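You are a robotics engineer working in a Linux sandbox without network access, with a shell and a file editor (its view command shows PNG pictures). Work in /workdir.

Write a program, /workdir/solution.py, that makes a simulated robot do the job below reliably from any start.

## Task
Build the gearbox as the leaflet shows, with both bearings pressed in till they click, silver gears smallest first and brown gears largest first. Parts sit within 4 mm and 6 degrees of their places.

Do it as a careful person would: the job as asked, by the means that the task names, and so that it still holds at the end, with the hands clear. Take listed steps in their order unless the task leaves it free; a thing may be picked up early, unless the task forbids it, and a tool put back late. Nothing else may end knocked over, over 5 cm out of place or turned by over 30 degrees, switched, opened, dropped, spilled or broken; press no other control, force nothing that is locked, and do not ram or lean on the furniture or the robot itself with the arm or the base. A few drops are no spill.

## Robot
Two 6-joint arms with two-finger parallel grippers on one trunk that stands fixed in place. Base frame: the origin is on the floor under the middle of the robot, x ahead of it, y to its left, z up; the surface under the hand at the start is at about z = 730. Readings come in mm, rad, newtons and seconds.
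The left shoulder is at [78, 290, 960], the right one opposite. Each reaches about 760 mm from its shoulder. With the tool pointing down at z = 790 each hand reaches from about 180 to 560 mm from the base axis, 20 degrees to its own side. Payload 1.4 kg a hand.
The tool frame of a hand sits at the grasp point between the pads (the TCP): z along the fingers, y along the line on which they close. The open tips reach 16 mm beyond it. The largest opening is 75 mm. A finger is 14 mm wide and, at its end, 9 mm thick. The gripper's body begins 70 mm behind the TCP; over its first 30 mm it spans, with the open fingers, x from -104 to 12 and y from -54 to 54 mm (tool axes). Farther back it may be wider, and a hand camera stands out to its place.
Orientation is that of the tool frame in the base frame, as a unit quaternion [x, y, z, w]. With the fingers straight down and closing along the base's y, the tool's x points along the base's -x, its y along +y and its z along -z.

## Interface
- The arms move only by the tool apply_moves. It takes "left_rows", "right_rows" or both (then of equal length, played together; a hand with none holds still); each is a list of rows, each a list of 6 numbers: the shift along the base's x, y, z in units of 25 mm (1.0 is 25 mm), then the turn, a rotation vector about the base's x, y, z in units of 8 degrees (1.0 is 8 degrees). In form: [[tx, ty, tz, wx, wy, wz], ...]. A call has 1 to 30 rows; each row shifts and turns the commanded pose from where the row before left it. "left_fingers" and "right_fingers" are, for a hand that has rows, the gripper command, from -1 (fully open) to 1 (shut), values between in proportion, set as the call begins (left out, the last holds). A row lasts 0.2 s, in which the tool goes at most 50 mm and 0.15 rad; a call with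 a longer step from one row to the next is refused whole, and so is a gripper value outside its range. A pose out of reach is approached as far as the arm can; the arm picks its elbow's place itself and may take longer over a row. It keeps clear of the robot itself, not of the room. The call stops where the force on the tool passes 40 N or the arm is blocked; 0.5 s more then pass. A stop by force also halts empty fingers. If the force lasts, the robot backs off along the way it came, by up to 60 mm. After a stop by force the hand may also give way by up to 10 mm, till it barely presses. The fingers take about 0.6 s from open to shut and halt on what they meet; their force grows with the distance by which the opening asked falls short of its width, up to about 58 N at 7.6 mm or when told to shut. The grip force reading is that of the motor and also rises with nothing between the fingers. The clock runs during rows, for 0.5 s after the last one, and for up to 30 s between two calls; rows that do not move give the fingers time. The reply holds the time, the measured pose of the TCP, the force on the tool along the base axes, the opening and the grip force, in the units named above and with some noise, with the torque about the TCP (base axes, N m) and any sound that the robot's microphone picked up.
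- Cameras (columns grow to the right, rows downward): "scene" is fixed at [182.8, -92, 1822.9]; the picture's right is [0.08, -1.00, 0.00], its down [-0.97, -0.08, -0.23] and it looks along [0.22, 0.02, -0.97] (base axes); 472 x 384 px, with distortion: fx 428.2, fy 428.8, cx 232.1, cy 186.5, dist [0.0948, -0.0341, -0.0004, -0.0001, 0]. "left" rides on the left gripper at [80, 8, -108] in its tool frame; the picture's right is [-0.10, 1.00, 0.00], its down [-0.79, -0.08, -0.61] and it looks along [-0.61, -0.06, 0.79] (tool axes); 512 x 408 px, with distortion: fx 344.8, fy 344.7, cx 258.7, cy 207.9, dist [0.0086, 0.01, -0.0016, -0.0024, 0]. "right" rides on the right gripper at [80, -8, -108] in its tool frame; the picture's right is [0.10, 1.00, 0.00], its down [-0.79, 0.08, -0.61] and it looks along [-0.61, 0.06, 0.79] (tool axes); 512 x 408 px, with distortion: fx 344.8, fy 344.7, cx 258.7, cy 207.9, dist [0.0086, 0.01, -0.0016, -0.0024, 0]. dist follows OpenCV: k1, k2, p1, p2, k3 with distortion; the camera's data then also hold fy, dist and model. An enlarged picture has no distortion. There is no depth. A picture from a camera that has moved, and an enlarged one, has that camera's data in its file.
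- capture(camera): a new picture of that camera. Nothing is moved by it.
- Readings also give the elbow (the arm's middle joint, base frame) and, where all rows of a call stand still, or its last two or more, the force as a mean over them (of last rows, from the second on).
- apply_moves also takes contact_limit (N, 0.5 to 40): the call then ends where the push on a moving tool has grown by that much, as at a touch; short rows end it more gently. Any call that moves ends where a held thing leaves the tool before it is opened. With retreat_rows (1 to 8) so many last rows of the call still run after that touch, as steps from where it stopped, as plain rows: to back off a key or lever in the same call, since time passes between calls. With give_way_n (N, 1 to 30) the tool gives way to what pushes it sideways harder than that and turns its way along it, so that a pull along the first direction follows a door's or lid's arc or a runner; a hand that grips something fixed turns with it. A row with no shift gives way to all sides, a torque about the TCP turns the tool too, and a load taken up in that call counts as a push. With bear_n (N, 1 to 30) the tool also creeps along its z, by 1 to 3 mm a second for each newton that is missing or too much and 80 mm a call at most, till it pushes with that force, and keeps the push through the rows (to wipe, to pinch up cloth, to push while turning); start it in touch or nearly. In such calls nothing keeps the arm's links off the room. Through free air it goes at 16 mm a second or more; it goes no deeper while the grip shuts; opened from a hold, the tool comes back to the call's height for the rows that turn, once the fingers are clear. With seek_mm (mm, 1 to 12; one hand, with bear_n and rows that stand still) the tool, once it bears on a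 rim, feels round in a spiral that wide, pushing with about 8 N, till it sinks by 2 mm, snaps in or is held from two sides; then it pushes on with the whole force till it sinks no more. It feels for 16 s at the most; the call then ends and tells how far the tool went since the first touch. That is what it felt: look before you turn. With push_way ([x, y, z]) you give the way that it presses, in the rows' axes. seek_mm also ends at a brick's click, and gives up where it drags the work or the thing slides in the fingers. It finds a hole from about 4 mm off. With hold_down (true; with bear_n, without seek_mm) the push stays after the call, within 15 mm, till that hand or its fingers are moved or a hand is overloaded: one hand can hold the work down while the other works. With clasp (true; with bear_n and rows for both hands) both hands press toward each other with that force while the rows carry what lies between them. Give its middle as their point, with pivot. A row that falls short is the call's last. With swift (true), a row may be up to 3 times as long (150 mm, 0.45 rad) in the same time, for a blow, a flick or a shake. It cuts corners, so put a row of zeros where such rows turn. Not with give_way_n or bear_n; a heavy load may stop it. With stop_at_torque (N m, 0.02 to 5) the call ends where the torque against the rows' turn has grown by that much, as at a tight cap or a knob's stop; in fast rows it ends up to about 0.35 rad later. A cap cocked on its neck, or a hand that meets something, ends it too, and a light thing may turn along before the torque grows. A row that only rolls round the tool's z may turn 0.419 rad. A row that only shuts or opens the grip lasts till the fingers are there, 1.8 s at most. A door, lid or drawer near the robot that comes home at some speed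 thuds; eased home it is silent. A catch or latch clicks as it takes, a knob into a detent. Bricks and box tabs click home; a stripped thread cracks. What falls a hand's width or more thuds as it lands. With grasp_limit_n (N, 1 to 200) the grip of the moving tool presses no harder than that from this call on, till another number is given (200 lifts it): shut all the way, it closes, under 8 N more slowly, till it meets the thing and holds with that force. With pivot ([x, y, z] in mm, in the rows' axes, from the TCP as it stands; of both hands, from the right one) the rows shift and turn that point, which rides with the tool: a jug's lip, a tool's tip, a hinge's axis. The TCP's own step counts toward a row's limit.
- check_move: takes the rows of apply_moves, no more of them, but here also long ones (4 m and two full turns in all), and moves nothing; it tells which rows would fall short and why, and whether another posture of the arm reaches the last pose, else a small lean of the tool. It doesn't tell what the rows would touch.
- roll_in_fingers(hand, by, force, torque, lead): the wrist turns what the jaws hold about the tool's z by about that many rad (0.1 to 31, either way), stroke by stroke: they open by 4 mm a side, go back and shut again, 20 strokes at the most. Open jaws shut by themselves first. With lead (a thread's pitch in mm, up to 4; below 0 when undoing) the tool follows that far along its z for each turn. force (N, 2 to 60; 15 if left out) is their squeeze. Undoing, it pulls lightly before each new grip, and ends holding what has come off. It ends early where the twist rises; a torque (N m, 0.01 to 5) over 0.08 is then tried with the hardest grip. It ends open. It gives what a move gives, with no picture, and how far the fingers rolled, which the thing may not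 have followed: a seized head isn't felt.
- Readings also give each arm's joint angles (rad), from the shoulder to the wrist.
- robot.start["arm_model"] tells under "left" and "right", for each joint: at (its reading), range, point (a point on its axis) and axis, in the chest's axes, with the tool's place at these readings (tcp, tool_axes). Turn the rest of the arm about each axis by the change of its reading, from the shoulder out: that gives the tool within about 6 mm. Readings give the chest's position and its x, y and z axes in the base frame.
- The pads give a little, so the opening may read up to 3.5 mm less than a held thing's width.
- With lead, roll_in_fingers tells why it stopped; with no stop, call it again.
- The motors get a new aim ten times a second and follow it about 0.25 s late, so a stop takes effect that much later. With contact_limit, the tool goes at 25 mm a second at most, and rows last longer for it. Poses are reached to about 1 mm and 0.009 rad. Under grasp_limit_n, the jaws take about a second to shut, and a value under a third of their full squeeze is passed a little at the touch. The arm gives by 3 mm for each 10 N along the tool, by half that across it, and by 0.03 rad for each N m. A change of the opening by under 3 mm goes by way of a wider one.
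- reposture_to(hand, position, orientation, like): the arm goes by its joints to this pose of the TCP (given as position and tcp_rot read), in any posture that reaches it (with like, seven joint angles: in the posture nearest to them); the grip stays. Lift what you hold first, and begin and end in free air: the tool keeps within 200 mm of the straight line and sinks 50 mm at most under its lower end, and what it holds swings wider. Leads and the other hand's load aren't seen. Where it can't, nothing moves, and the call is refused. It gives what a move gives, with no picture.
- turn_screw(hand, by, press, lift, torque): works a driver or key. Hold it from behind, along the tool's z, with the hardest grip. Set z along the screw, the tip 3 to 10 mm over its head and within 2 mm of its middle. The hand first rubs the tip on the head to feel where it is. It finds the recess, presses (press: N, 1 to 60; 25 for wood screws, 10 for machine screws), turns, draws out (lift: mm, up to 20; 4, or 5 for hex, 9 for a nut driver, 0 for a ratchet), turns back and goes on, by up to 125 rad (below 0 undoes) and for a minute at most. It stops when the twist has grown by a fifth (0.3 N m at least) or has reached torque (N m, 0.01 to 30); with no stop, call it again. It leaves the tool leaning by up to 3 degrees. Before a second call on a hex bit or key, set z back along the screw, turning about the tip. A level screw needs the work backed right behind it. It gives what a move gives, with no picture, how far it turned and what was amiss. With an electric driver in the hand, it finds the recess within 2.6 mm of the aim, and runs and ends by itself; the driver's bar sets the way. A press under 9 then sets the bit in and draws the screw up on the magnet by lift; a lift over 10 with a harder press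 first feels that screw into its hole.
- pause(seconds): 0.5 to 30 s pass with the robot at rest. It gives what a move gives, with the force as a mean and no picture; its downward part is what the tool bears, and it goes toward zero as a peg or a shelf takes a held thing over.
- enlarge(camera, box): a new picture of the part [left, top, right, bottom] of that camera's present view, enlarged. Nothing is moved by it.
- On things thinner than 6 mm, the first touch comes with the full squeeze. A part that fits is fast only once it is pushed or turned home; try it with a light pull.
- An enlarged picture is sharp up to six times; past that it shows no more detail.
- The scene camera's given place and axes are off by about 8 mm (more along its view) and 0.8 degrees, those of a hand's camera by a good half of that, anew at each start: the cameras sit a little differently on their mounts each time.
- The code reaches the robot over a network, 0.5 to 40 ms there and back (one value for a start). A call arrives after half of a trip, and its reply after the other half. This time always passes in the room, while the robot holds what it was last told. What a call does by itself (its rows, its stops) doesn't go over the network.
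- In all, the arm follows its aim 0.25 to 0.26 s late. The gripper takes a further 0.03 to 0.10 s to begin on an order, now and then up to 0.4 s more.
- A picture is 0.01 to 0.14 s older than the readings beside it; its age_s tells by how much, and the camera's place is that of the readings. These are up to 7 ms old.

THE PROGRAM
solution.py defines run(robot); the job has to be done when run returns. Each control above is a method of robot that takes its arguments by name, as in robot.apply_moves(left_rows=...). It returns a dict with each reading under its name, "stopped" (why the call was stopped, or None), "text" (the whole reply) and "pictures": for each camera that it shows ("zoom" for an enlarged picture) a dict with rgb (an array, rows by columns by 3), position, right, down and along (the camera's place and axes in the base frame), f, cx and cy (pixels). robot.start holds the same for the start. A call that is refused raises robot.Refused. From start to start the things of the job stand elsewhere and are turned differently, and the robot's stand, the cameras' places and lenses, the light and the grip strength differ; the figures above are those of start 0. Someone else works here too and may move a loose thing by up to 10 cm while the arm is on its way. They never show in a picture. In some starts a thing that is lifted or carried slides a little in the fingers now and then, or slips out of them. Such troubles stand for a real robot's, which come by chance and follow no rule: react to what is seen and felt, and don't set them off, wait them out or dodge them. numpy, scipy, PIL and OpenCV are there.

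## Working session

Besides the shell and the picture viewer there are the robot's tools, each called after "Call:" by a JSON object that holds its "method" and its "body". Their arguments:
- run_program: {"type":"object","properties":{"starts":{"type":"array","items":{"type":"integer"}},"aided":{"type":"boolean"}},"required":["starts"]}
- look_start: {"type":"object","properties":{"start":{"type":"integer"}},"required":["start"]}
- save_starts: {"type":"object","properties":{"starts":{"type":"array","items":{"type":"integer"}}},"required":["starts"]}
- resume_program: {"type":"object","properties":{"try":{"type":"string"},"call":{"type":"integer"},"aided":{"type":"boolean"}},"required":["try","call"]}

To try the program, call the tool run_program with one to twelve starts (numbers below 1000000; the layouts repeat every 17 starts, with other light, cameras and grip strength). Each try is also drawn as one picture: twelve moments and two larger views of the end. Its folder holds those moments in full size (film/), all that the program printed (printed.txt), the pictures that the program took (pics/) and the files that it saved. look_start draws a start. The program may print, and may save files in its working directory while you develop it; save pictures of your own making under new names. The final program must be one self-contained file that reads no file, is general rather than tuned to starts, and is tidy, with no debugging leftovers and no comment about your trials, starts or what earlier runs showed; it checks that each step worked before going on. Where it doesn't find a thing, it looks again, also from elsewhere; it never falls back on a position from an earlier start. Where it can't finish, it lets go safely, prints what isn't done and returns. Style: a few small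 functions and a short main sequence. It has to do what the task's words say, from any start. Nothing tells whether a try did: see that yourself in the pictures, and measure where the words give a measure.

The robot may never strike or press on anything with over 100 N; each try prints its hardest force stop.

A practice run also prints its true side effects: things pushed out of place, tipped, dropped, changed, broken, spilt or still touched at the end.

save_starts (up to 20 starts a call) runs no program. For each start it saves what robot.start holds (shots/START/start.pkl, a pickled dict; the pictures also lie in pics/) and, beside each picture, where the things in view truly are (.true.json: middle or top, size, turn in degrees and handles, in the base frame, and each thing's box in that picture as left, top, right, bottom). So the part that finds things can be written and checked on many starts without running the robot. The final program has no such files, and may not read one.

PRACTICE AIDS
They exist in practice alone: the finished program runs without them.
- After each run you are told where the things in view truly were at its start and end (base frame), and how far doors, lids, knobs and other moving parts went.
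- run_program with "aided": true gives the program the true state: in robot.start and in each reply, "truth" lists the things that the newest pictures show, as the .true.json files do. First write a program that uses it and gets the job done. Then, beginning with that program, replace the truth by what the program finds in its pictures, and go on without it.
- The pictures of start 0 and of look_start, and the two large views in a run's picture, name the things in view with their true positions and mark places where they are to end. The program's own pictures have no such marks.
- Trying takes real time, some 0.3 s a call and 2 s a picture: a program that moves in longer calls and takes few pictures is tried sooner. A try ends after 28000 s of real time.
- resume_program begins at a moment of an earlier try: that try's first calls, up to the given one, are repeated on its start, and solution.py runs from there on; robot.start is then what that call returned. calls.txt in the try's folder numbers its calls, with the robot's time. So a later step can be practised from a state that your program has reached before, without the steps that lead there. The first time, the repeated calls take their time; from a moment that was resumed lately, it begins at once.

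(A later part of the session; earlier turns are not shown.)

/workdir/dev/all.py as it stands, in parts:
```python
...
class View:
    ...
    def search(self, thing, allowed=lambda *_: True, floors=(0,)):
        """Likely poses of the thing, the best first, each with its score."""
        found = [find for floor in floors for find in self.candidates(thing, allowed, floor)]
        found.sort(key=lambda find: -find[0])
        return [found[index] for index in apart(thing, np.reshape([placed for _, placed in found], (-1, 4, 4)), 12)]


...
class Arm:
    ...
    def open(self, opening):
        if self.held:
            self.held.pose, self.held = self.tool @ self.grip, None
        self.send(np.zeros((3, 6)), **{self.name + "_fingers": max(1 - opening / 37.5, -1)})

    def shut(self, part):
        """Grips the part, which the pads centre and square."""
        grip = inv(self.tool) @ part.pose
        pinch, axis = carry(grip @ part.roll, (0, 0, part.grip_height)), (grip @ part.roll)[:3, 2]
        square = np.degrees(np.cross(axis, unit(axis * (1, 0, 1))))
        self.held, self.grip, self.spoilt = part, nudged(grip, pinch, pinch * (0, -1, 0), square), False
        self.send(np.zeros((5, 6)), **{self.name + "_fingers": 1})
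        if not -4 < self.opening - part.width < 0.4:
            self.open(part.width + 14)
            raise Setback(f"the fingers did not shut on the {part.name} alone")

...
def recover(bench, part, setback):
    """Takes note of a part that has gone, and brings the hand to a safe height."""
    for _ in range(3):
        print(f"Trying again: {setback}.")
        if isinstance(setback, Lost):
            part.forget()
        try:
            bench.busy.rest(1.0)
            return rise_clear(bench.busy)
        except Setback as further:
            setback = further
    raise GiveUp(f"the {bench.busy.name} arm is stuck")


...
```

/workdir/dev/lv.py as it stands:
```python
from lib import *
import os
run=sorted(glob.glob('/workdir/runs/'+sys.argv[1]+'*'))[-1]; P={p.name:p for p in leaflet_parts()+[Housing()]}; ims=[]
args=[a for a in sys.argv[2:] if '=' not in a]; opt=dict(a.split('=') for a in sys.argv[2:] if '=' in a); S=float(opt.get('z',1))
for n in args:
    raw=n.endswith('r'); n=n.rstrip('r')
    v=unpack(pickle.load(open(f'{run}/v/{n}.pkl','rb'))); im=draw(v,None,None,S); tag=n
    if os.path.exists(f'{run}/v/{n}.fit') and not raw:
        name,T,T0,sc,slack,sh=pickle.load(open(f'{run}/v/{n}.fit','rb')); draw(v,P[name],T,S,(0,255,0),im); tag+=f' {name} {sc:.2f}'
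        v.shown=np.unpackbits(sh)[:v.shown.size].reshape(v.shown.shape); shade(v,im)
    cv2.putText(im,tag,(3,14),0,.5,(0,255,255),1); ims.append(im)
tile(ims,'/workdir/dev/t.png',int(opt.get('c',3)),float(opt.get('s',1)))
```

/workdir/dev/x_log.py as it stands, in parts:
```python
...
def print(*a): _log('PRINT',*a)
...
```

Call:
{"method": "run_program", "body": {"starts": [150,151,152,153,154,155,156,157,158,159,160,161]}}

```text
start 150: the program ran to its end; ended at 4517 s after 2178 calls; force stops 1, the hardest at 41 N; side effects: none; picture: runs/044_start150/film.png
truly, at the start (base frame, mm): silver gear shaft middle [430.0, -49.0, 747.0], turned -111.0 degrees; small silver gear middle [451.0, 245.0, 736.0], turned -95.0 degrees; medium silver gear middle [490.0, -226.0, 740.0], turned 37.0 degrees; large silver gear middle [257.0, -256.0, 736.0], turned -40.0 degrees; brown gear shaft middle [577.0, -16.0, 769.0], turned -147.0 degrees; large brown gear middle [499.0, 132.0, 740.0], turned -71.0 degrees; medium brown gear middle [226.0, 48.0, 736.0], turned -160.0 degrees; small brown gear middle [490.0, -65.0, 740.0], turned 154.0 degrees; shaft bridge middle [285.0, -189.0, 736.0], turned 177.0 degrees; small red-sealed bearing middle [413.0, -108.0, 738.0], turned -180.0 degrees; large red-sealed bearing middle [442.0, 307.0, 736.0], turned -88.0 degrees; shaft block middle [325.0, 153.0, 742.0], turned -90.0 degrees; long gear tray middle [509.0, -81.0, 735.0], turned -88.0 degrees; cork clutch disc middle [318.0, -485.0, 744.0], turned -90.0 degrees; cork clutch disc middle [462.0, -485.0, 744.0], turned -62.0 degrees; black spring cap middle [390.0, 410.0, 739.0], turned -90.0 degrees
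truly, at the end (base frame, mm): silver gear shaft middle [329.0, -35.0, 781.0], turned 82.0 degrees; small silver gear middle [328.0, -34.0, 772.0], turned -164.0 degrees; medium silver gear middle [330.0, -35.0, 785.0], turned 80.0 degrees; large silver gear middle [440.0, 279.0, 736.0], turned 30.0 degrees; large brown gear middle [325.0, -77.0, 773.0], turned -60.0 degrees; medium brown gear middle [325.0, -77.0, 786.0], turned 150.0 degrees; small brown gear middle [325.0, -77.0, 799.0], turned 68.0 degrees; shaft bridge middle [344.0, -275.0, 736.0], turned -150.0 degrees; small red-sealed bearing middle [350.0, -7.0, 750.0], turned 124.0 degrees; large red-sealed bearing middle [325.0, -77.0, 758.0], turned 41.0 degrees; yellow bump stop middle [290.0, 430.0, 741.0], turned -90.0 degrees; cork clutch disc middle [318.0, -485.0, 744.0], turned -90.0 degrees; black spring cap middle [390.0, 410.0, 739.0], turned -90.0 degrees; cork clutch disc middle [318.0, -629.0, 744.0], turned -76.0 degrees; ribbed drain board middle [390.0, -557.0, 736.0], turned -90.0 degrees; cork clutch disc middle [462.0, -485.0, 744.0], turned -62.0 degrees
fitted 8 loose True

start 151: the program ran to its end; ended at 3198 s after 1214 calls; force stops 0; side effects: none; picture: runs/044_start151/film.png
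truly, at the start (base frame, mm): silver gear shaft middle [447.0, -87.0, 777.0], turned -143.0 degrees; small silver gear middle [563.0, 252.0, 740.0], turned -114.0 degrees; medium silver gear middle [331.0, -247.0, 736.0], turned 100.0 degrees; large silver gear middle [276.0, -94.0, 736.0], turned 145.0 degrees; brown gear shaft middle [414.0, 315.0, 769.0], turned 123.0 degrees; large brown gear middle [551.0, 51.0, 740.0], turned -50.0 degrees; medium brown gear middle [534.0, -108.0, 740.0], turned -175.0 degrees; small brown gear middle [280.0, 53.0, 736.0], turned 102.0 degrees; shaft bridge middle [370.0, -175.0, 736.0], turned -175.0 degrees; small red-sealed bearing middle [311.0, 307.0, 734.0], turned -134.0 degrees; large red-sealed bearing middle [615.0, 134.0, 743.0], turned -47.0 degrees; shaft block middle [375.0, 203.0, 742.0], turned -90.0 degrees; long gear tray middle [552.0, 6.0, 735.0], turned -88.0 degrees; cork clutch disc middle [368.0, -435.0, 744.0], turned -90.0 degrees; cork clutch disc middle [512.0, -435.0, 744.0], turned -62.0 degrees; ribbed drain board middle [440.0, -507.0, 736.0], turned -90.0 degrees
truly, at the end (base frame, mm): silver gear shaft middle [375.0, 16.0, 782.0], turned 161.0 degrees; large silver gear middle [375.0, 17.0, 799.0], turned 129.0 degrees; brown gear shaft middle [375.0, -26.0, 782.0], turned 21.0 degrees; large brown gear middle [375.0, -26.0, 773.0], turned -150.0 degrees; medium brown gear middle [375.0, -27.0, 786.0], turned -134.0 degrees; small brown gear middle [375.0, -26.0, 799.0], turned 69.0 degrees; shaft bridge middle [329.0, -98.0, 769.0], turned -146.0 degrees; small red-sealed bearing middle [375.0, 17.0, 760.0], turned 110.0 degrees; large red-sealed bearing middle [375.0, -26.0,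 758.0], turned 23.0 degrees; yellow bump stop middle [340.0, 480.0, 741.0], turned -90.0 degrees; cork clutch disc middle [368.0, -435.0, 744.0], turned -90.0 degrees; cork clutch disc middle [368.0, -579.0, 744.0], turned -76.0 degrees; black spring cap middle [440.0, 460.0, 739.0], turned -90.0 degrees; ribbed drain board middle [440.0, -507.0, 736.0], turned -90.0 degrees; shaft block middle [375.0, 203.0, 742.0], turned -90.0 degrees; cork clutch disc middle [512.0, -435.0, 744.0], turned -62.0 degrees
fitted 10 loose False

start 152: the program ran to its end; ended at 1877 s after 913 calls; force stops 0; side effects: none; picture: runs/044_start152/film.png
truly, at the start (base frame, mm): silver gear shaft middle [398.0, -43.0, 777.0], turned 74.0 degrees; small silver gear middle [289.0, 252.0, 736.0], turned 20.0 degrees; medium silver gear middle [607.0, -402.0, 736.0], turned 71.0 degrees; large silver gear middle [475.0, -140.0, 740.0], turned -79.0 degrees; brown gear shaft middle [229.0, 81.0, 769.0], turned 146.0 degrees; large brown gear middle [493.0, -244.0, 740.0], turned 178.0 degrees; medium brown gear middle [411.0, 238.0, 736.0], turned -134.0 degrees; small brown gear middle [350.0, -353.0, 736.0], turned -124.0 degrees; shaft bridge middle [238.0, -276.0, 736.0], turned 101.0 degrees; small red-sealed bearing middle [478.0, -52.0, 738.0], turned -173.0 degrees; large red-sealed bearing middle [235.0, -28.0, 741.0], turned -145.0 degrees; shaft block middle [325.0, 103.0, 742.0], turned -90.0 degrees; long gear tray middle [495.0, -105.0, 735.0], turned -90.0 degrees; cork clutch disc middle [318.0, -535.0, 744.0], turned -90.0 degrees; cork clutch disc middle [462.0, -535.0, 744.0], turned -62.0 degrees; yellow bump stop middle [290.0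, 380.0, 741.0], turned -90.0 degrees
truly, at the end (base frame, mm): silver gear shaft middle [325.0, -83.0, 782.0], turned -126.0 degrees; small silver gear middle [325.0, -83.0, 773.0], turned -48.0 degrees; medium silver gear middle [325.0, -83.0, 786.0], turned 126.0 degrees; large silver gear middle [326.0, -83.0, 799.0], turned -45.0 degrees; brown gear shaft middle [325.0, -127.0, 782.0], turned 147.0 degrees; large brown gear middle [325.0, -126.0, 773.0], turned 109.0 degrees; medium brown gear middle [325.0, -126.0, 786.0], turned -168.0 degrees; small brown gear middle [325.0, -127.0, 799.0], turned -162.0 degrees; shaft bridge middle [325.0, -105.0, 813.0], turned -90.0 degrees; small red-sealed bearing middle [325.0, -83.0, 760.0], turned -173.0 degrees; large red-sealed bearing middle [325.0, -126.0, 758.0], turned -152.0 degrees; cork clutch disc middle [318.0, -535.0, 744.0], turned -90.0 degrees; spring collar middle [290.0, 610.0, 739.0], turned -90.0 degrees; black spring cap middle [390.0, 360.0, 739.0], turned -90.0 degrees; ribbed drain board middle [390.0, -607.0, 736.0], turned -90.0 degrees; cork clutch disc middle [318.0, -679.0, 744.0], turned -76.0 degrees
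fitted 11 loose False

start 153: the program ran to its end; ended at 1916 s after 827 calls; force stops 0; side effects: none; picture: runs/044_start153/film.png
truly, at the start (base frame, mm): silver gear shaft middle [324.0, 161.0, 777.0], turned -79.0 degrees; small silver gear middle [270.0, -85.0, 736.0], turned -106.0 degrees; medium silver gear middle [509.0, -319.0, 736.0], turned 180.0 degrees; large silver gear middle [555.0, -241.0, 740.0], turned -61.0 degrees; brown gear shaft middle [272.0, 164.0, 769.0], turned -168.0 degrees; large brown gear middle [554.0, 60.0, 740.0], turned -5.0 degrees; medium brown gear middle [606.0, 319.0, 736.0], turned -103.0 degrees; small brown gear middle [337.0, -251.0, 736.0], turned -164.0 degrees; shaft bridge middle [420.0, -231.0, 736.0], turned -89.0 degrees; small red-sealed bearing middle [633.0, 133.0, 734.0], turned -151.0 degrees; large red-sealed bearing middle [538.0, 134.0, 740.0], turned 179.0 degrees; shaft block middle [376.0, 202.0, 742.0], turned -91.0 degrees; long gear tray middle [545.0, -5.0, 735.0], turned -90.0 degrees; cork clutch disc middle [368.0, -435.0, 744.0], turned -90.0 degrees; black spring cap middle [440.0, 460.0, 739.0], turned -90.0 degrees
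truly, at the end (base frame, mm): silver gear shaft middle [375.0, 17.0, 782.0], turned -177.0 degrees; small silver gear middle [375.0, 17.0, 773.0], turned -123.0 degrees; medium silver gear middle [375.0, 17.0, 786.0], turned 160.0 degrees; large silver gear middle [410.0, -43.0, 765.0], turned -94.0 degrees; brown gear shaft middle [375.0, -27.0, 782.0], turned -173.0 degrees; large brown gear middle [375.0, -26.0, 773.0], turned -120.0 degrees; medium brown gear middle [374.0, -27.0, 786.0], turned 13.0 degrees; small brown gear middle [375.0, -27.0, 799.0], turned -90.0 degrees; shaft bridge middle [420.0, -231.0, 736.0], turned -89.0 degrees; small red-sealed bearing middle [375.0, 17.0, 760.0], turned -8.0 degrees; large red-sealed bearing middle [375.0, -27.0, 758.0], turned -54.0 degrees; yellow bump stop middle [340.0, 480.0, 741.0], turned -90.0 degrees; cork clutch disc middle [368.0, -435.0, 744.0], turned -90.0 degrees; cork clutch disc middle [368.0, -579.0, 744.0], turned -76.0 degrees; black spring cap middle [440.0, 460.0, 739.0], turned -90.0 degrees; ribbed drain board middle [440.0, -507.0, 736.0], turned -90.0 degrees
fitted 9 loose False

start 154: the program ran to its end; ended at 3024 s after 1320 calls; force stops 0; side effects: gb shaft out on the floor; picture: runs/044_start154/film.png
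truly, at the start (base frame, mm): silver gear shaft middle [579.0, 238.0, 769.0], turned 160.0 degrees; small silver gear middle [599.0, -205.0, 740.0], turned 18.0 degrees; medium silver gear middle [402.0, -403.0, 736.0], turned 132.0 degrees; large silver gear middle [263.0, -129.0, 736.0], turned 61.0 degrees; brown gear shaft middle [298.0, 59.0, 777.0], turned -49.0 degrees; large brown gear middle [445.0, -287.0, 736.0], turned 39.0 degrees; medium brown gear middle [568.0, -116.0, 740.0], turned -7.0 degrees; small brown gear middle [599.0, -332.0, 740.0], turned 170.0 degrees; shaft bridge middle [301.0, -339.0, 736.0], turned 121.0 degrees; small red-sealed bearing middle [470.0, 112.0, 734.0], turned 84.0 degrees; large red-sealed bearing middle [260.0, -23.0, 736.0], turned 167.0 degrees; shaft block middle [375.0, 103.0, 742.0], turned -90.0 degrees; long gear tray middle [560.0, -120.0, 735.0], turned -89.0 degrees; yellow bump stop middle [340.0, 380.0, 741.0], turned -90.0 degrees; black spring cap middle [440.0, 360.0, 739.0], turned -90.0 degrees; cork clutch disc middle [512.0, -535.0, 744.0], turned -62.0 degrees
truly, at the end (base frame, mm): small silver gear middle [599.0, -205.0, 740.0], turned 18.0 degrees; medium silver gear middle [402.0, -403.0, 736.0], turned 132.0 degrees; large silver gear middle [264.0, -130.0, 736.0], turned 61.0 degrees; brown gear shaft middle [465.0, -155.0, 12.0], turned 12.0 degrees; large brown gear middle [445.0, -287.0, 736.0], turned 39.0 degrees; medium brown gear middle [568.0, -116.0, 740.0], turned -7.0 degrees; small brown gear middle [599.0, -332.0, 740.0], turned 170.0 degrees; shaft bridge middle [301.0, -339.0, 736.0], turned 121.0 degrees; small red-sealed bearing middle [375.0, -83.0, 760.0],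 turned 7.0 degrees; large red-sealed bearing middle [375.0, -127.0, 758.0], turned -122.0 degrees; yellow bump stop middle [340.0, 380.0, 741.0], turned -90.0 degrees; cork clutch disc middle [368.0, -535.0, 744.0], turned -90.0 degrees; black spring cap middle [440.0, 360.0, 739.0], turned -90.0 degrees; cork clutch disc middle [368.0, -679.0, 744.0], turned -76.0 degrees; ribbed drain board middle [440.0, -607.0, 736.0], turned -90.0 degrees; cork clutch disc middle [512.0, -535.0, 744.0], turned -62.0 degrees
fitted 3 loose True

start 155: the program ran to its end; ended at 2983 s after 1229 calls; force stops 0; side effects: gb bridge on the floor; picture: runs/044_start155/film.png
truly, at the start (base frame, mm): silver gear shaft middle [422.0, 342.0, 769.0], turned 71.0 degrees; small silver gear middle [527.0, 212.0, 740.0], turned 144.0 degrees; medium silver gear middle [381.0, -83.0, 736.0], turned 148.0 degrees; large silver gear middle [227.0, 121.0, 736.0], turned 13.0 degrees; brown gear shaft middle [319.0, 325.0, 777.0], turned -7.0 degrees; large brown gear middle [500.0, 86.0, 740.0], turned 68.0 degrees; medium brown gear middle [484.0, 307.0, 740.0], turned -9.0 degrees; small brown gear middle [574.0, -20.0, 736.0], turned 52.0 degrees; shaft bridge middle [248.0, -149.0, 736.0], turned -90.0 degrees; small red-sealed bearing middle [489.0, 427.0, 734.0], turned -154.0 degrees; large red-sealed bearing middle [411.0, 141.0, 741.0], turned -100.0 degrees; shaft block middle [304.0, 337.0, 742.0], turned -98.0 degrees; long gear tray middle [495.0, 95.0, 735.0], turned -90.0 degrees; cork clutch disc middle [318.0, -335.0, 744.0], turned -90.0 degrees; cork clutch disc middle [462.0, -335.0, 744.0], turned -62.0 degrees
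truly, at the end (base frame, mm): silver gear shaft middle [325.0, 117.0, 782.0], turned -48.0 degrees; small silver gear middle [325.0, 117.0, 773.0], turned -83.0 degrees; large silver gear middle [325.0, 117.0, 799.0], turned -44.0 degrees; brown gear shaft middle [325.0, 73.0, 782.0], turned -105.0 degrees; large brown gear middle [324.0, 73.0, 773.0], turned -25.0 degrees; medium brown gear middle [325.0, 73.0, 786.0], turned -108.0 degrees; small brown gear middle [324.0, 74.0, 799.0], turned -31.0 degrees; shaft bridge middle [154.0, -246.0, 14.0], turned 13.0 degrees; small red-sealed bearing middle [325.0, 117.0, 760.0], turned 161.0 degrees; large red-sealed bearing middle [325.0, 74.0, 758.0], turned -50.0 degrees; cork clutch disc middle [318.0, -479.0, 744.0], turned -76.0 degrees; cork clutch disc middle [318.0, -335.0, 744.0], turned -90.0 degrees; shaft block middle [304.0, 337.0, 742.0], turned -98.0 degrees; ribbed drain board middle [390.0, -407.0, 736.0], turned -90.0 degrees; cork clutch disc middle [462.0, -479.0, 744.0], turned -48.0 degrees; cork clutch disc middle [462.0, -335.0, 744.0], turned -62.0 degrees
fitted 10 loose False

start 156: the program ran to its end; ended at 3742 s after 1633 calls; force stops 0; side effects: gb bridge on the floor; picture: runs/044_start156/film.png
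truly, at the start (base frame, mm): silver gear shaft middle [300.0, 343.0, 769.0], turned -42.0 degrees; small silver gear middle [590.0, 248.0, 736.0], turned -136.0 degrees; medium silver gear middle [458.0, -138.0, 736.0], turned -174.0 degrees; large silver gear middle [580.0, -150.0, 740.0], turned 71.0 degrees; brown gear shaft middle [402.0, 313.0, 769.0], turned 111.0 degrees; large brown gear middle [568.0, 8.0, 740.0], turned -53.0 degrees; medium brown gear middle [503.0, 304.0, 736.0], turned -11.0 degrees; small brown gear middle [442.0, -219.0, 736.0], turned 170.0 degrees; shaft bridge middle [316.0, -253.0, 736.0], turned -128.0 degrees; small red-sealed bearing middle [255.0, -70.0, 734.0], turned -9.0 degrees; large red-sealed bearing middle [291.0, 56.0, 741.0], turned -79.0 degrees; shaft block middle [375.0, 203.0, 742.0], turned -90.0 degrees; yellow bump stop middle [340.0, 480.0, 741.0], turned -90.0 degrees; black spring cap middle [440.0, 460.0, 739.0], turned -90.0 degrees; long gear tray middle [568.0, -37.0, 735.0], turned -91.0 degrees
truly, at the end (base frame, mm): silver gear shaft middle [375.0, 17.0, 782.0], turned 125.0 degrees; small silver gear middle [375.0, 17.0, 773.0], turned 43.0 degrees; medium silver gear middle [375.0, 17.0, 786.0], turned 10.0 degrees; large silver gear middle [375.0, 16.0, 799.0], turned 128.0 degrees; brown gear shaft middle [375.0, -26.0, 782.0], turned 2.0 degrees; medium brown gear middle [375.0, -26.0, 786.0], turned -132.0 degrees; shaft bridge middle [257.0, -154.0, 37.0], turned 160.0 degrees; large red-sealed bearing middle [375.0, -26.0, 758.0], turned 47.0 degrees; yellow bump stop middle [340.0, 480.0, 741.0], turned -90.0 degrees; cork clutch disc middle [368.0, -435.0, 744.0], turned -90.0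 degrees; cork clutch disc middle [368.0, -579.0, 744.0], turned -76.0 degrees; black spring cap middle [440.0, 460.0, 739.0], turned -90.0 degrees; ribbed drain board middle [440.0, -507.0, 736.0], turned -90.0 degrees; spring collar middle [340.0, 710.0, 739.0], turned -90.0 degrees; cork clutch disc middle [512.0, -435.0, 744.0], turned -62.0 degrees; shaft block middle [397.0, 213.0, 742.0], turned -89.0 degrees
fitted 10 loose False

start 157: the program ran to its end; ended at 5805 s after 1920 calls; force stops 0; side effects: none; picture: runs/044_start157/film.png
truly, at the start (base frame, mm): silver gear shaft middle [579.0, 237.0, 769.0], turned -79.0 degrees; small silver gear middle [580.0, 32.0, 736.0], turned 117.0 degrees; medium silver gear middle [475.0, -135.0, 740.0], turned -71.0 degrees; large silver gear middle [414.0, 11.0, 740.0], turned 16.0 degrees; brown gear shaft middle [338.0, 275.0, 777.0], turned -16.0 degrees; large brown gear middle [495.0, 90.0, 740.0], turned -52.0 degrees; medium brown gear middle [220.0, 88.0, 736.0], turned 77.0 degrees; small brown gear middle [490.0, -46.0, 740.0], turned -26.0 degrees; shaft bridge middle [327.0, -198.0, 736.0], turned -73.0 degrees; small red-sealed bearing middle [440.0, 254.0, 744.0], turned 87.0 degrees; large red-sealed bearing middle [503.0, 365.0, 736.0], turned 50.0 degrees; cork clutch disc middle [318.0, -385.0, 744.0], turned -90.0 degrees; cork clutch disc middle [318.0, -529.0, 744.0], turned -76.0 degrees; ribbed drain board middle [390.0, -457.0, 736.0], turned -90.0 degrees; shaft block middle [329.0, 238.0, 742.0], turned -90.0 degrees; cork clutch disc middle [462.0, -385.0, 744.0], turned -62.0 degrees
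truly, at the end (base frame, mm): silver gear shaft middle [325.0, 67.0, 782.0], turned 179.0 degrees; small silver gear middle [325.0, 66.0, 773.0], turned 13.0 degrees; medium silver gear middle [325.0, 67.0, 786.0], turned 16.0 degrees; large silver gear middle [365.0, 48.0, 760.0], turned -20.0 degrees; brown gear shaft middle [325.0, 24.0, 782.0], turned -97.0 degrees; large brown gear middle [324.0, 24.0, 773.0], turned 113.0 degrees; medium brown gear middle [324.0, 24.0, 786.0], turned -126.0 degrees; small brown gear middle [324.0, 24.0, 799.0], turned 6.0 degrees; shaft bridge middle [327.0, -198.0, 736.0], turned -73.0 degrees; small red-sealed bearing middle [325.0, 67.0, 760.0], turned 50.0 degrees; large red-sealed bearing middle [325.0, 24.0, 758.0], turned 84.0 degrees; cork clutch disc middle [318.0, -385.0, 744.0], turned -90.0 degrees; yellow bump stop middle [290.0, 530.0, 741.0], turned -90.0 degrees; cork clutch disc middle [318.0, -529.0, 744.0], turned -76.0 degrees; black spring cap middle [390.0, 510.0, 739.0], turned -90.0 degrees; ribbed drain board middle [390.0, -457.0, 736.0], turned -90.0 degrees
fitted 9 loose False

start 158: the program ran to its end; ended at 2446 s after 1073 calls; force stops 0; side effects: none; picture: runs/044_start158/film.png
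truly, at the start (base frame, mm): silver gear shaft middle [450.0, 55.0, 746.0], turned 74.0 degrees; small silver gear middle [250.0, 279.0, 736.0], turned 58.0 degrees; medium silver gear middle [301.0, -304.0, 736.0], turned 152.0 degrees; large silver gear middle [510.0, -290.0, 740.0], turned 103.0 degrees; brown gear shaft middle [311.0, -167.0, 777.0], turned -44.0 degrees; large brown gear middle [495.0, 92.0, 740.0], turned 114.0 degrees; medium brown gear middle [465.0, 172.0, 740.0], turned 60.0 degrees; small brown gear middle [487.0, -47.0, 740.0], turned 12.0 degrees; shaft bridge middle [231.0, -162.0, 736.0], turned 93.0 degrees; small red-sealed bearing middle [225.0, 203.0, 734.0], turned 145.0 degrees; large red-sealed bearing middle [226.0, 32.0, 736.0], turned -75.0 degrees; yellow bump stop middle [290.0, 430.0, 741.0], turned -90.0 degrees; black spring cap middle [390.0, 410.0, 739.0], turned -90.0 degrees; long gear tray middle [498.0, -71.0, 735.0], turned -89.0 degrees; cork clutch disc middle [318.0, -485.0, 744.0], turned -90.0 degrees; spring collar middle [290.0, 660.0, 739.0], turned -90.0 degrees
truly, at the end (base frame, mm): silver gear shaft middle [319.0, -321.0, 740.0], turned 156.0 degrees; small silver gear middle [250.0, 279.0, 736.0], turned 58.0 degrees; medium silver gear middle [298.0, -305.0, 736.0], turned 151.0 degrees; large silver gear middle [510.0, -289.0, 740.0], turned 103.0 degrees; brown gear shaft middle [312.0, -168.0, 777.0], turned -45.0 degrees; large brown gear middle [496.0, 93.0, 740.0], turned 114.0 degrees; medium brown gear middle [465.0, 173.0, 740.0], turned 60.0 degrees; small brown gear middle [487.0, -46.0, 740.0], turned 12.0 degrees; shaft bridge middle [231.0, -162.0, 736.0], turned 93.0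 degrees; small red-sealed bearing middle [325.0, -33.0, 760.0], turned 147.0 degrees; large red-sealed bearing middle [325.0, -77.0, 758.0], turned -40.0 degrees; yellow bump stop middle [290.0, 430.0, 741.0], turned -90.0 degrees; cork clutch disc middle [318.0, -485.0, 744.0], turned -90.0 degrees; black spring cap middle [390.0, 410.0, 739.0], turned -90.0 degrees; cork clutch disc middle [318.0, -629.0, 744.0], turned -76.0 degrees; spring collar middle [290.0, 660.0, 739.0], turned -90.0 degrees
fitted 2 loose False

start 159: the program ran to its end; ended at 1801 s after 879 calls; force stops 0; side effects: none; picture: runs/044_start159/film.png
truly, at the start (base frame, mm): silver gear shaft middle [609.0, 207.0, 773.0], turned -156.0 degrees; small silver gear middle [573.0, -141.0, 740.0], turned 139.0 degrees; medium silver gear middle [467.0, -42.0, 739.0], turned -34.0 degrees; large silver gear middle [548.0, 68.0, 740.0], turned 91.0 degrees; brown gear shaft middle [288.0, -148.0, 769.0], turned 175.0 degrees; large brown gear middle [371.0, -196.0, 736.0], turned -114.0 degrees; medium brown gear middle [398.0, 342.0, 736.0], turned -178.0 degrees; small brown gear middle [528.0, -298.0, 736.0], turned -99.0 degrees; shaft bridge middle [445.0, -245.0, 736.0], turned -97.0 degrees; small red-sealed bearing middle [478.0, 333.0, 734.0], turned -119.0 degrees; large red-sealed bearing middle [454.0, 24.0, 743.0], turned 70.0 degrees; shaft block middle [375.0, 203.0, 742.0], turned -90.0 degrees; long gear tray middle [571.0, 20.0, 735.0], turned -88.0 degrees; cork clutch disc middle [368.0, -435.0, 744.0], turned -90.0 degrees; black spring cap middle [440.0, 460.0, 739.0], turned -90.0 degrees; cork clutch disc middle [512.0, -435.0,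 744.0], turned -62.0 degrees
truly, at the end (base frame, mm): silver gear shaft middle [375.0, 16.0, 782.0], turned 94.0 degrees; small silver gear middle [375.0, 17.0, 773.0], turned 2.0 degrees; medium silver gear middle [375.0, 16.0, 786.0], turned 10.0 degrees; large silver gear middle [375.0, 16.0, 799.0], turned -17.0 degrees; brown gear shaft middle [375.0, -26.0, 782.0], turned 146.0 degrees; large brown gear middle [375.0, -26.0, 773.0], turned 90.0 degrees; medium brown gear middle [375.0, -26.0, 786.0], turned -90.0 degrees; small brown gear middle [375.0, -26.0, 799.0], turned -90.0 degrees; shaft bridge middle [375.0, -5.0, 813.0], turned -90.0 degrees; small red-sealed bearing middle [375.0, 17.0, 760.0], turned 176.0 degrees; large red-sealed bearing middle [375.0, -27.0, 758.0], turned -27.0 degrees; cork clutch disc middle [368.0, -435.0, 744.0], turned -90.0 degrees; black spring cap middle [440.0, 460.0, 739.0], turned -90.0 degrees; cork clutch disc middle [368.0, -579.0, 744.0], turned -76.0 degrees; ribbed drain board middle [440.0, -507.0, 736.0], turned -90.0 degrees; shaft block middle [375.0, 207.0, 742.0], turned -91.0 degrees
fitted 11 loose False

start 160: the program ran to its end; ended at 726 s after 324 calls; force stops 0; side effects: none; picture: runs/044_start160/film.png
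truly, at the start (base frame, mm): silver gear shaft middle [599.0, 296.0, 769.0], turned -142.0 degrees; small silver gear middle [559.0, 33.0, 740.0], turned -139.0 degrees; medium silver gear middle [374.0, -203.0, 736.0], turned 43.0 degrees; large silver gear middle [611.0, 107.0, 740.0], turned 50.0 degrees; brown gear shaft middle [615.0, 242.0, 769.0], turned -27.0 degrees; large brown gear middle [321.0, 36.0, 736.0], turned -9.0 degrees; medium brown gear middle [490.0, 273.0, 736.0], turned 142.0 degrees; small brown gear middle [383.0, -356.0, 736.0], turned -162.0 degrees; shaft bridge middle [497.0, -274.0, 736.0], turned -92.0 degrees; small red-sealed bearing middle [347.0, -117.0, 741.0], turned -105.0 degrees; large red-sealed bearing middle [330.0, 178.0, 741.0], turned 74.0 degrees; yellow bump stop middle [390.0, 430.0, 741.0], turned -90.0 degrees; spring collar middle [390.0, 660.0, 739.0], turned -90.0 degrees; shaft block middle [425.0, 153.0, 742.0], turned -90.0 degrees; black spring cap middle [490.0, 410.0, 739.0], turned -90.0 degrees; long gear tray middle [606.0, -108.0, 735.0], turned -87.0 degrees
truly, at the end (base frame, mm): silver gear shaft middle [599.0, 296.0, 769.0], turned -142.0 degrees; small silver gear middle [559.0, 33.0, 740.0], turned -139.0 degrees; medium silver gear middle [374.0, -203.0, 736.0], turned 43.0 degrees; large silver gear middle [611.0, 107.0, 740.0], turned 50.0 degrees; brown gear shaft middle [615.0, 242.0, 769.0], turned -27.0 degrees; large brown gear middle [321.0, 36.0, 736.0], turned -9.0 degrees; medium brown gear middle [490.0, 273.0, 736.0], turned 142.0 degrees; small brown gear middle [383.0, -356.0, 736.0], turned -162.0 degrees; shaft bridge middle [497.0, -274.0, 736.0], turned -92.0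 degrees; small red-sealed bearing middle [185.0, -127.0, 50.0], turned -99.0 degrees; large red-sealed bearing middle [330.0, 178.0, 741.0], turned 74.0 degrees; yellow bump stop middle [390.0, 430.0, 741.0], turned -90.0 degrees; cork clutch disc middle [418.0, -485.0, 744.0], turned -90.0 degrees; cork clutch disc middle [418.0, -629.0, 744.0], turned -76.0 degrees; spring collar middle [390.0, 660.0, 739.0], turned -90.0 degrees; black spring cap middle [490.0, 410.0, 739.0], turned -90.0 degrees
fitted 0 loose False

start 161: the program ran to its end; ended at 2362 s after 1033 calls; force stops 0; side effects: none; picture: runs/044_start161/film.png
truly, at the start (base frame, mm): silver gear shaft middle [461.0, 260.0, 769.0], turned -103.0 degrees; small silver gear middle [509.0, 276.0, 736.0], turned 102.0 degrees; medium silver gear middle [724.0, -264.0, 736.0], turned -143.0 degrees; large silver gear middle [461.0, -186.0, 740.0], turned -59.0 degrees; brown gear shaft middle [474.0, 328.0, 769.0], turned -106.0 degrees; large brown gear middle [597.0, -65.0, 740.0], turned 151.0 degrees; medium brown gear middle [591.0, -148.0, 740.0], turned 124.0 degrees; small brown gear middle [575.0, 79.0, 740.0], turned -6.0 degrees; shaft bridge middle [401.0, -290.0, 736.0], turned -12.0 degrees; small red-sealed bearing middle [427.0, 199.0, 742.0], turned -19.0 degrees; large red-sealed bearing middle [351.0, -188.0, 740.0], turned 45.0 degrees; yellow bump stop middle [390.0, 430.0, 741.0], turned -90.0 degrees; black spring cap middle [490.0, 410.0, 739.0], turned -90.0 degrees; spring collar middle [390.0, 660.0, 739.0], turned -90.0 degrees; cork clutch disc middle [418.0, -485.0, 744.0], turned -90.0 degrees; long gear tray middle [595.0, -55.0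, 735.0], turned -90.0 degrees
truly, at the end (base frame, mm): silver gear shaft middle [425.0, -33.0, 782.0], turned 159.0 degrees; small silver gear middle [425.0, -33.0, 773.0], turned 167.0 degrees; large silver gear middle [425.0, -33.0, 799.0], turned 129.0 degrees; brown gear shaft middle [425.0, -77.0, 782.0], turned 157.0 degrees; large brown gear middle [425.0, -77.0, 773.0], turned -174.0 degrees; medium brown gear middle [425.0, -77.0, 786.0], turned 66.0 degrees; small brown gear middle [425.0, -77.0, 799.0], turned -28.0 degrees; shaft bridge middle [139.0, -88.0, 52.0], turned -124.0 degrees; small red-sealed bearing middle [425.0, -33.0, 760.0], turned 173.0 degrees; yellow bump stop middle [390.0, 430.0, 741.0], turned -90.0 degrees; cork clutch disc middle [418.0, -485.0, 744.0], turned -90.0 degrees; cork clutch disc middle [418.0, -629.0, 744.0], turned -76.0 degrees; black spring cap middle [490.0, 410.0, 739.0], turned -90.0 degrees; ribbed drain board middle [490.0, -557.0, 736.0], turned -90.0 degrees; spring collar middle [390.0, 660.0, 739.0], turned -90.0 degrees; shaft block middle [425.0, 153.0, 742.0], turned -90.0 degrees
fitted 10 loose False
```

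```bash
cd /workdir/runs; for d in 044*; do echo "## $d"; grep -E "PRINT|DROP|Error|MISFIT.*False|SOUND.*(pop|thud)" $d/log.txt | sed -e 's/  */ /g' -e 's/PRINT //' -e 's/Trying again: //' -e 's/ is not where it should be./ LOST/' -e 's/the fingers did not/no/' -e 's/\.[0-9] / /' -e 's/ the / /g' | cut -c1-90 | awk '{k=$0; sub(/^ *[0-9]+ /,"",k); if(k==p){n++} else {if(n)printf " x%d",n+1; printf "; %s",$0; n=0}; p=k} END{if(n)printf " x%d",n+1; print ""}' | cut -c1-1500; done
```

```text
## 044_start150
;  522 small bearing did not go in.;  987 SOUND pop clicks 0; 1034 silver shaft LOST; 1510 DROP large brown gear [101. 64.1 120.6]; 1510 SOUND thud clicks 1; 1514 large brown gear LOST; 2335 DROP large silver gear [ -2. 33.6 117. ]; 2337 large silver gear LOST; 2393 no get down round large silver gear. x4; 2593 large silver gear can't be taken as it seems to lie.; 2735 no get down round large silver gear. x4; 2917 large silver gear can't be taken as it seems to lie.; 3066 hand did not get over large silver gear.; 3123 no get down round large silver gear. x3; 3302 large silver gear can't be taken as it seems to lie.; 3472 no get down round large silver gear. x4; 3643 large silver gear can't be taken as it seems to lie.; 3864 no get down round large silver gear. x4; 4075 large silver gear can't be taken as it seems to lie.; 4322 no shut on large silver gear alone.; 4414 SOUND pop clicks 0 x2; 4470 large silver gear did not go in.; 4473 Stopped, as large silver gear could not be brought to its place. Not built in: medium
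## 044_start151
;  735 small silver gear LOST; 1170 DROP large silver gear [-87.6 -12.8 123.9]; 1176 large silver gear LOST; 1329 DROP bridge [-24.4 -64.9 122.9]; 1332 bridge LOST x3; 3191 Stopped, as bridge was not found. Not built in: bridge.
## 044_start152
;  426 DROP silver shaft [ 31.2 55.1 152.1];  429 silver shaft LOST x2;  687 SOUND pop clicks 1;  876 DROP small silver gear [-33.5 109.2 121.5];  876 SOUND thud clicks 0;  880 small silver gear LOST;  886 MISFIT small silver gear False [-5.3 8.8 2.4] 2.8;  910 small silver gear LOST;  918 MISFIT small silver gear False [-3.9 6.3 -2.8] 3.6;  934 small silver gear LOST; 1359 DROP bridge [ -83.3 -116.2 118.3]; 1359 SOUND thud clicks 2; 1363 bridge LOST; 1479 can't tell how bridge sits in fingers.; 1551 DROP bridge [ 14.3 -25.3 119. ]; 1554 bridge LOST; 1651 DROP bridge [ 28.2 -49.7 137.5]; 1656 bridge LOST; 1869 The gearbox is built.
## 044_start153
;  235 DROP small bearing [ 74.4 121.8 118.4];  235 SOUND thud clicks 0;  240 small bearing LOST;  425 DROP large bearing [ 48.9 77.4 121.9];  425 SOUND thud clicks 1;  428 large bearing LOST;  897 DROP medium brown gear [ 42.8 25.3 121.8];  900 medium brown gear LOST; 1180 DROP large silver gear [ 32.3 -20. 120.4]; 1183 large silver gear LOST; 1906 Stopped, as large silver gear was not found. Not built in: large silver gear, bridge.
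## 044_start154
;  445 DROP silver shaft [ 16.7 57.3 152.1];  445 SOUND thud clicks 1;  447 silver shaft LOST x6; 1237 silver shaft can't be taken as it seems to lie.; 1435 silver shaft LOST x4; 2494 DROP brown shaft [-14.3 9.9 154.9]; 2494 SOUND pop clicks 0; 2495 SOUND thud, thud clicks 0; 2496 brown shaft LOST; 3016 Stopped, as brown shaft was not found. Not built in: brown shaft, large brown gear, s
## 044_start155
;  225 large silver gear LOST x2;  589 DROP large bearing [ 85.9 44.8 123.9];  589 SOUND thud clicks 1;  596 large bearing LOST;  952 DROP small silver gear [ 81.4 102.4 120. ];  956 small silver gear LOST; 1549 DROP small brown gear [ 15.1 -45.3 119.4]; 1551 small brown gear LOST; 1875 DROP bridge [-64.8 -96.1 119. ]; 1879 bridge LOST; 1991 no shut on bridge alone. x2; 2097 DROP bridge [-64.9 -77. 118.1]; 2097 SOUND thud clicks 0; 2099 bridge LOST; 2202 can't tell how bridge sits in fingers.; 2269 DROP bridge [-18.6 -51.2 117.8]; 2269 SOUND thud clicks 0; 2272 bridge LOST; 2973 Stopped, as bridge was not found. Not built in: bridge.
## 044_start156
;  197 DROP small bearing [-11.5 -1.9 119.9];  200 small bearing LOST;  206 MISFIT small bearing False [ -8. -11. 3.9] 0.0;  345 small bearing did not go in.;  659 DROP silver shaft [-36.3 138.6 156.4];  659 SOUND thud clicks 1;  661 silver shaft LOST;  714 no get down round silver shaft.;  771 hand did not get over silver shaft.;  812 no get down round silver shaft. x2;  911 silver shaft can't be taken as it seems to lie.; 1018 no get down round silver shaft. x4; 1191 silver shaft can't be taken as it seems to lie.; 1332 hand did not get over silver shaft.; 1389 no get down round silver shaft. x3; 1533 silver shaft can't be taken as it seems to lie.; 1678 no get down round silver shaft. x4; 1886 silver shaft can't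 be taken as it seems to lie.; 2584 DROP large silver gear [ 58.7 -57. 121. ]; 2587 large silver gear LOST; 2779 DROP bridge [ -61. -108.3 119.8]; 2779 SOUND thud clicks 1; 2782 bridge LOST; 2952 DROP bridge [-19.1 -41.5 120.1]; 2952 SOUND thud clicks 1; 2954 bridge LOST; 3735 Stopped, as bridge was not found. Not built in: bridge.
## 044_start157
;  698 DROP large brown gear [ 45.2 17.9 122.7];  698 SOUND thud clicks 2;  700 large brown gear LOST; 1010 DROP small brown gear [ 82. -89. 119.9]; 1010 SOUND thud clicks 0; 1013 small brown gear LOST; 1159 DROP large silver gear [ 50.6 -0.9 126.1]; 1159 SOUND thud clicks 2; 1166 large silver gear LOST x18; 5794 Stopped, as large silver gear could not be brought to its place. Not built in: large 
## 044_start158
;  612 DROP silver shaft [ 20.1 -51.2 146.9];  612 SOUND thud clicks 2;  616 silver shaft LOST x2;  704 MISFIT silver shaft False [-2.5 1.1 -3. ] 8.3;  721 silver shaft LOST x2;  984 no shut on silver shaft alone. x3; 1119 silver shaft LOST; 1215 silver shaft can't be taken as it seems to lie. x10; 2432 Stopped, as silver shaft could not be brought to its place. Not built in: silver shaf
## 044_start159
;  539 large brown gear LOST;  587 DROP large brown gear [ -35.6 -128.7 121.6];  587 SOUND thud clicks 0;  590 large brown gear LOST;  755 DROP small silver gear [ 94.2 -96.7 126.1];  755 SOUND thud clicks 0;  758 small silver gear LOST;  868 DROP medium brown gear [ -5.2 88.2 123.2];  872 medium brown gear LOST; 1256 DROP bridge [ 24.6 -94.5 122.4]; 1259 bridge LOST; 1365 no shut on bridge alone.; 1378 bridge LOST; 1460 DROP bridge [-12.4 -10.7 123.5]; 1463 bridge LOST x2; 1634 DROP bridge [-11.3 -10.1 120.8]; 1636 bridge LOST; 1792 The gearbox is built.
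## 044_start160
;  219 DROP small bearing [-72.1 -52.9 127.4];  219 SOUND thud, thud clicks 0;  224 small bearing LOST;  717 Stopped, as small bearing was not found. Not built in: small bearing, large bearing, 
## 044_start161
;  229 DROP small bearing [-25.6 127.1 119.5];  229 SOUND thud clicks 0;  232 small bearing LOST x4;  599 large bearing LOST;  740 silver shaft LOST;  995 left arm did not get where it was sent.; 1486 DROP bridge [-31.3 -51.6 118.1]; 1486 SOUND thud clicks 2; 1490 bridge LOST; 2354 Stopped, as bridge was not found. Not built in: bridge.
```

```bash
cd /workdir/dev; cat > d13.py <<'EOF'
import glob,re
for f in sorted(glob.glob('/workdir/runs/0[34][0-9]_*/log.txt')):
    run=f.split('/')[-2]
    if run<'033': continue
    L=open(f).read().split('\n'); H=re.search(r'housing \[\s*([-\d.]+)\s+([-\d.]+)',next((l for l in L if 'END' in l),''))
    if not H: continue
    hx,hy=float(H[1]),float(H[2]); held=False; phase=''; t0=0; drop=False
    for i,l in enumerate(L):
        if "fingers': 1}" in l: held=True; t0=float(l.split()[0]); phase='lift'; drop=False
        elif 'DROP' in l: held=False
        elif '== ' in l and held: phase=l.split('== ')[1].split()[0]
        elif 'steer off' in l and held: phase='over seat'
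        elif 'fingers\':' in l and held:
            if 'not where' in L[i+1]:
                p=[float(x) for x in re.search(r'-> \[([^\]]*)\]',l)[1].split()]; t=float(l.split()[0]); part=L[i+1].split('the ')[1].split(' is')[0]
                nxt=next((float(m.split()[0]) for m in L[i:] if 'MISFIT '+part+' True' in m),None)
                print(run,'%-18s %-9s dt %4.1f'%(part,phase,t-t0),'rel %4.0f %4.0f z %3.0f'%(p[0]-hx,p[1]-hy,p[2]-730),'rec',None if nxt is None else round(nxt-t))
            held=False
EOF
python3 d13.py
```

```text
033_start28 brown shaft        lift      dt  5.1 rel   81  305 z 126 rec 443
033_start39 large silver gear  lift      dt  4.4 rel  192 -225 z 104 rec 62
033_start47 large brown gear   lift      dt  5.5 rel  172   41 z 121 rec 63
038_start54 silver shaft       lift      dt  6.2 rel  -79  353 z 169 rec None
038_start57 medium silver gear place     dt 13.0 rel    0   13 z 135 rec None
039_start54 medium brown gear  lift      dt  4.5 rel  123  312 z 104 rec 64
039_start57 small brown gear   lift      dt  5.4 rel  150 -295 z 126 rec 104
039_start57 small brown gear   lift      dt  4.4 rel  162 -302 z  98 rec 70
039_start60 small bearing      lift      dt  4.6 rel  -28  375 z 117 rec 199
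039_start60 large brown gear   over seat dt 45.5 rel    4   -2 z  79 rec 9
039_start60 large silver gear  place     dt 11.8 rel   13  -87 z 137 rec 73
039_start60 bridge             lift      dt  3.9 rel   -9 -230 z  95 rec 65
039_start62 brown shaft        lift      dt  4.6 rel   76  332 z 117 rec None
039_start72 large bearing      lift      dt  4.1 rel  176  327 z  84 rec 81
039_start72 silver shaft       lift      dt  4.2 rel  251  199 z 142 rec 202
040_start62 silver shaft       lift      dt  4.5 rel  -10  162 z 142 rec 92
041_start73 small silver gear  place     dt 13.5 rel  -14   64 z 136 rec 79
041_start73 bridge             lift      dt  5.0 rel   22 -240 z  98 rec 76
042_start105 small brown gear   lift      dt  4.3 rel   70 -216 z  98 rec 59
042_start110 silver shaft       lift      dt  4.3 rel   34  315 z 139 rec None
042_start110 silver shaft       lift      dt  4.6 rel  -69  317 z 114 rec None
042_start111 medium brown gear  lift      dt  4.6 rel  187  215 z  91 rec 60
042_start125 small bearing      place     dt 11.9 rel  -47   68 z 135 rec 185
042_start125 medium brown gear  lift      dt  4.2 rel   26  349 z  88 rec 69
042_start128 silver shaft       lift      dt  6.0 rel  -32   49 z 138 rec 415
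042_start134 large bearing      lift      dt  4.9 rel   37 -273 z 118 rec 83
043_start103 large bearing      lift      dt  4.9 rel -113   87 z 124 rec 95
043_start106 small silver gear  lift      dt  4.1 rel  256  -17 z  88 rec 113
043_start106 small brown gear   lift      dt  4.6 rel  170  -91 z 110 rec 68
043_start110 large silver gear  lift      dt  6.3 rel   34 -133 z 132 rec 140
043_start110 large silver gear  lift      dt  6.1 rel   41 -142 z 126 rec 88
043_start110 bridge             place     dt 12.0 rel  -32  -55 z 134 rec None
043_start115 medium brown gear  place     dt 22.5 rel   28   26 z 134 rec 104
043_start116 large brown gear   lift      dt  5.3 rel  172  188 z 100 rec 73
043_start116 small brown gear   lift      dt  6.2 rel  166  -11 z 128 rec 72
043_start128 large bearing      lift      dt  5.1 rel   86   54 z 100 rec 88
043_start128 bridge             lift      dt  5.0 rel   -7 -235 z  99 rec 71
044_start151 small silver gear  lift      dt  4.5 rel  191  257 z 104 rec 161
044_start152 silver shaft       lift      dt  4.5 rel   89   41 z 117 rec 168
044_start154 silver shaft       set_down  dt 35.4 rel   -9  339 z  34 rec 237
044_start159 bridge             lift      dt  4.7 rel -104    6 z  86 rec 239
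044_start161 small bearing      lift      dt  4.4 rel  -26  133 z 102 rec 264
044_start161 large bearing      lift      dt  4.3 rel  -73 -138 z 101 rec 83
044_start161 silver shaft       lift      dt  5.1 rel   35  313 z 142 rec 57
```

```bash
cd /workdir/dev; cat tl.sh; grep -E "find#|see#.*large silver|plan |PRINT|DROP" ../runs/044_start153/log.txt | awk '$1>1175' | cut -c1-170 | head -40; echo; grep -E "find#|see#.*large silver|plan |PRINT|DROP" ../runs/044_start157/log.txt | awk '$1>1155' | cut -c1-170 | head -40
```

```text
#!/bin/bash
# tl.sh RUN from to [all]: the log between two times
f=$(ls -d /workdir/runs/$1* | tail -1)/log.txt
awk -v a=$2 -v b=$3 -v all=$4 '$1>=a && $1<=b && (all || !(/ rows /&&!/\{/&&!/STOP/))' $f | sed -e "s/{'contact_limit': \([0-9]*\)}/L\1/" -e "s/'push_way': \[0, 0, -1\]//" -e 's/\[0. 0. 0. 0. 0. 0.\]//' -e "s/the [a-z]* tool went since the first touch/went/" -e "s/{'[a-z]*_fingers': \(-*[0-9]*\.*[0-9]\{0,2\}\)[0-9]*}/fingers \1/" -e 's/  */ /g' -e 's/\[ /[/g' -e 's/the force on the tool changed by/force/' | cut -c1-200
1180.9 DROP large silver gear [ 32.3 -20.  120.4]
1183.5 PRINT Trying again: the large silver gear is not where it should be.
1188.9   see#242 large silver gear 0.23 c1.0 [367.8   7.8 787.9] d [ -1.1  -0.9 -11.6] tilt 3.6
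1201.5   find#243 large silver gear 0.37 [359. -18. 834.] t68 | 0.36 [363. -24. 824.] t50 | 0.35 [360. -14. 840.] t67
1214.0   find#244 large silver gear 0.33 [391.   9. 784.] t93
1263.1   find#248 large silver gear 0.32 [369.  13. 804.] t57
1289.2   find#250 large silver gear 0.32 [374. -51. 814.] t41
1405.0   find#260 large silver gear 0.42 [365. -39. 815.] t49 | 0.34 [399. -52. 766.] t88 | 0.34 [358. -41. 836.] t52
1565.7   find#271 large silver gear 0.34 [371.   6. 790.] t42 | 0.32 [373. -18. 761.] t53
1610.0   find#273 large silver gear 0.33 [396. -46. 751.] t70
1610.0   see#274 large silver gear 0.27 c0.7 [394.5 -49.4 745.3] d [-1.  -3.6 -5.5] tilt 68.7
1906.5 PRINT Stopped, as the large silver gear was not found. Not built in: large silver gear, bridge.

1159.7 DROP large silver gear [ 50.6  -0.9 126.1]
1166.4 PRINT Trying again: the large silver gear is not where it should be.
1171.7   see#230 large silver gear 0.26 c1.0 [333.6  44.  800.8] d [-3.8  3.7  1.3] tilt 4.6
1175.0   find#231 large silver gear 0.45 [375.  27. 764.] t34 | 0.32 [360.  36. 791.] t52
1175.0   see#232 large silver gear 0.61 c1.0 [377.9  24.8 758.4] d [ 2.6 -2.4 -5.5] tilt 37.8
1175.0  plan large silver gear cost 34.5 left slant -30 off 3 pitch 7 head 7 skew 8 play 12 at [377.9  24.8 758.4]
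1191.9   see#234 large silver gear 0.25 c0.9 [375.3  21.7 760.9] d [-2.6 -3.1  2.5] tilt 38.8
1191.9 PRINT Trying again: the large silver gear is not where it should be.
1197.9   find#235 large silver gear 0.49 [376.  24. 762.] t37 | 0.45 [376.  24. 763.] t37 | 0.36 [340.  -1. 808.] t47
1197.9   see#236 large silver gear 0.61 c1.0 [377.1  22.3 758. ] d [ 1.2 -1.5 -4. ] tilt 37.8
1225.7   find#238 large silver gear 0.56 [378.  28. 762.] t38
1225.7   see#239 large silver gear 0.57 c1.0 [377.8  27.2 761.7] d [-0.2 -0.9 -0.5] tilt 38.4
1238.8  plan large silver gear cost 38.5 left slant -25 off 4 pitch 16 head 11 skew 0 play 12 at [377.1  22.3 758. ]
1254.1   see#242 large silver gear 0.26 c0.9 [374.7  21.9 761.4] d [-2.3 -0.4  3.4] tilt 39.1
1254.1 PRINT Trying again: the large silver gear is not where it should be.
1260.2   find#243 large silver gear 0.39 [339.  38. 794.] t41 | 0.34 [335.  -2. 813.] t46 | 0.33 [375.  25. 769.] t47
1260.2   see#244 large silver gear 0.30 c1.0 [376.9  22.5 761.2] d [ 2.2 -2.3 -7.5] tilt 44.3
1271.5   find#245 large silver gear 0.34 [357.  45. 785.] t87 | 0.33 [370.  48. 772.] t77
1285.2   find#246 large silver gear 0.56 [377.  27. 761.] t38
1285.2   see#247 large silver gear 0.57 c1.0 [377.   26.4 760.6] d [-0.  -0.8 -0.5] tilt 38.5
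1298.2   find#248 large silver gear 0.34 [365.  13. 769.] t97
1309.5   find#249 large silver gear 0.38 [368.  35. 784.] t50 | 0.36 [339.  45. 798.] t59 | 0.35 [340.  49. 809.] t41
1327.8   find#250 large silver gear 0.38 [376.  17. 761.] t43
1327.8  plan large silver gear cost 27.4 left slant -30 off 3 pitch 8 head 10 skew 8 play 12 at [377.   26.4 760.6]
1352.6   see#252 large silver gear 0.25 c0.9 [375.4  21.9 760.9] d [-1.6 -4.4  0.3] tilt 39.6
1352.6 PRINT Trying again: the large silver gear is not where it should be.
1358.7   find#253 large silver gear 0.39 [340.  42. 802.] t40 | 0.33 [330.  14. 830.] t42 | 0.32 [370.  29. 782.] t48
1358.7   see#254 large silver gear 0.36 c0.9 [370.9  27.4 777.8] d [ 0.6 -1.2 -4.1] tilt 45.3
1371.1   find#255 large silver gear 0.32 [372.  49. 770.] t76 | 0.31 [366.  48. 775.] t78
1386.5   find#256 large silver gear 0.57 [378.  28. 761.] t38 | 0.32 [325.  -2. 760.] t92
1386.5   see#257 large silver gear 0.58 c1.0 [377.5  27.3 760.5] d [-0.4 -0.7 -0.5] tilt 38.4
1410.0   find#259 large silver gear 0.48 [376.  29. 764.] t37 | 0.39 [369.  35. 784.] t50 | 0.35 [374.  22. 755.] t42
1426.7   find#260 large silver gear 0.38 [376.  16. 761.] t43 | 0.37 [373.  11. 768.] t42 | 0.34 [381.  26. 747.] t50
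1452.0   find#261 large silver gear 0.34 [360.  15. 757.] t58
1474.3  plan large silver gear cost 27.5 left slant -30 off 3 pitch 7 head 10 skew 8 play 12 at [377.5  27.3 760.5]
1504.2   see#264 large silver gear 0.24 c0.9 [374.7  22.1 761.5] d [-2.8 -5.2  1. ] tilt 39.2
1504.2 PRINT Trying again: the large silver gear is not where it should be.
1511.0   find#265 large silver gear 0.37 [338.   0. 815.] t58 | 0.35 [371.  30. 787.] t50 | 0.34 [337.  12. 831.] t59
1511.0   see#266 large silver gear 0.33 c0.9 [371.7  28.7 784.4] d [ 0.7 -1.1 -2.3] tilt 50.6
1526.5   find#267 large silver gear 0.34 [367.  46. 775.] t89
```

```bash
cd /workdir/dev; python3 lv.py 044_start157 231r 232 234 238r 239 242 c=3 s=0.9; cp t.png a.png; python3 lv.py 044_start153 243r 244r 245r 246r 247r 260r c=3 s=0.9; cp t.png b.png
```

```text
(no output)
```

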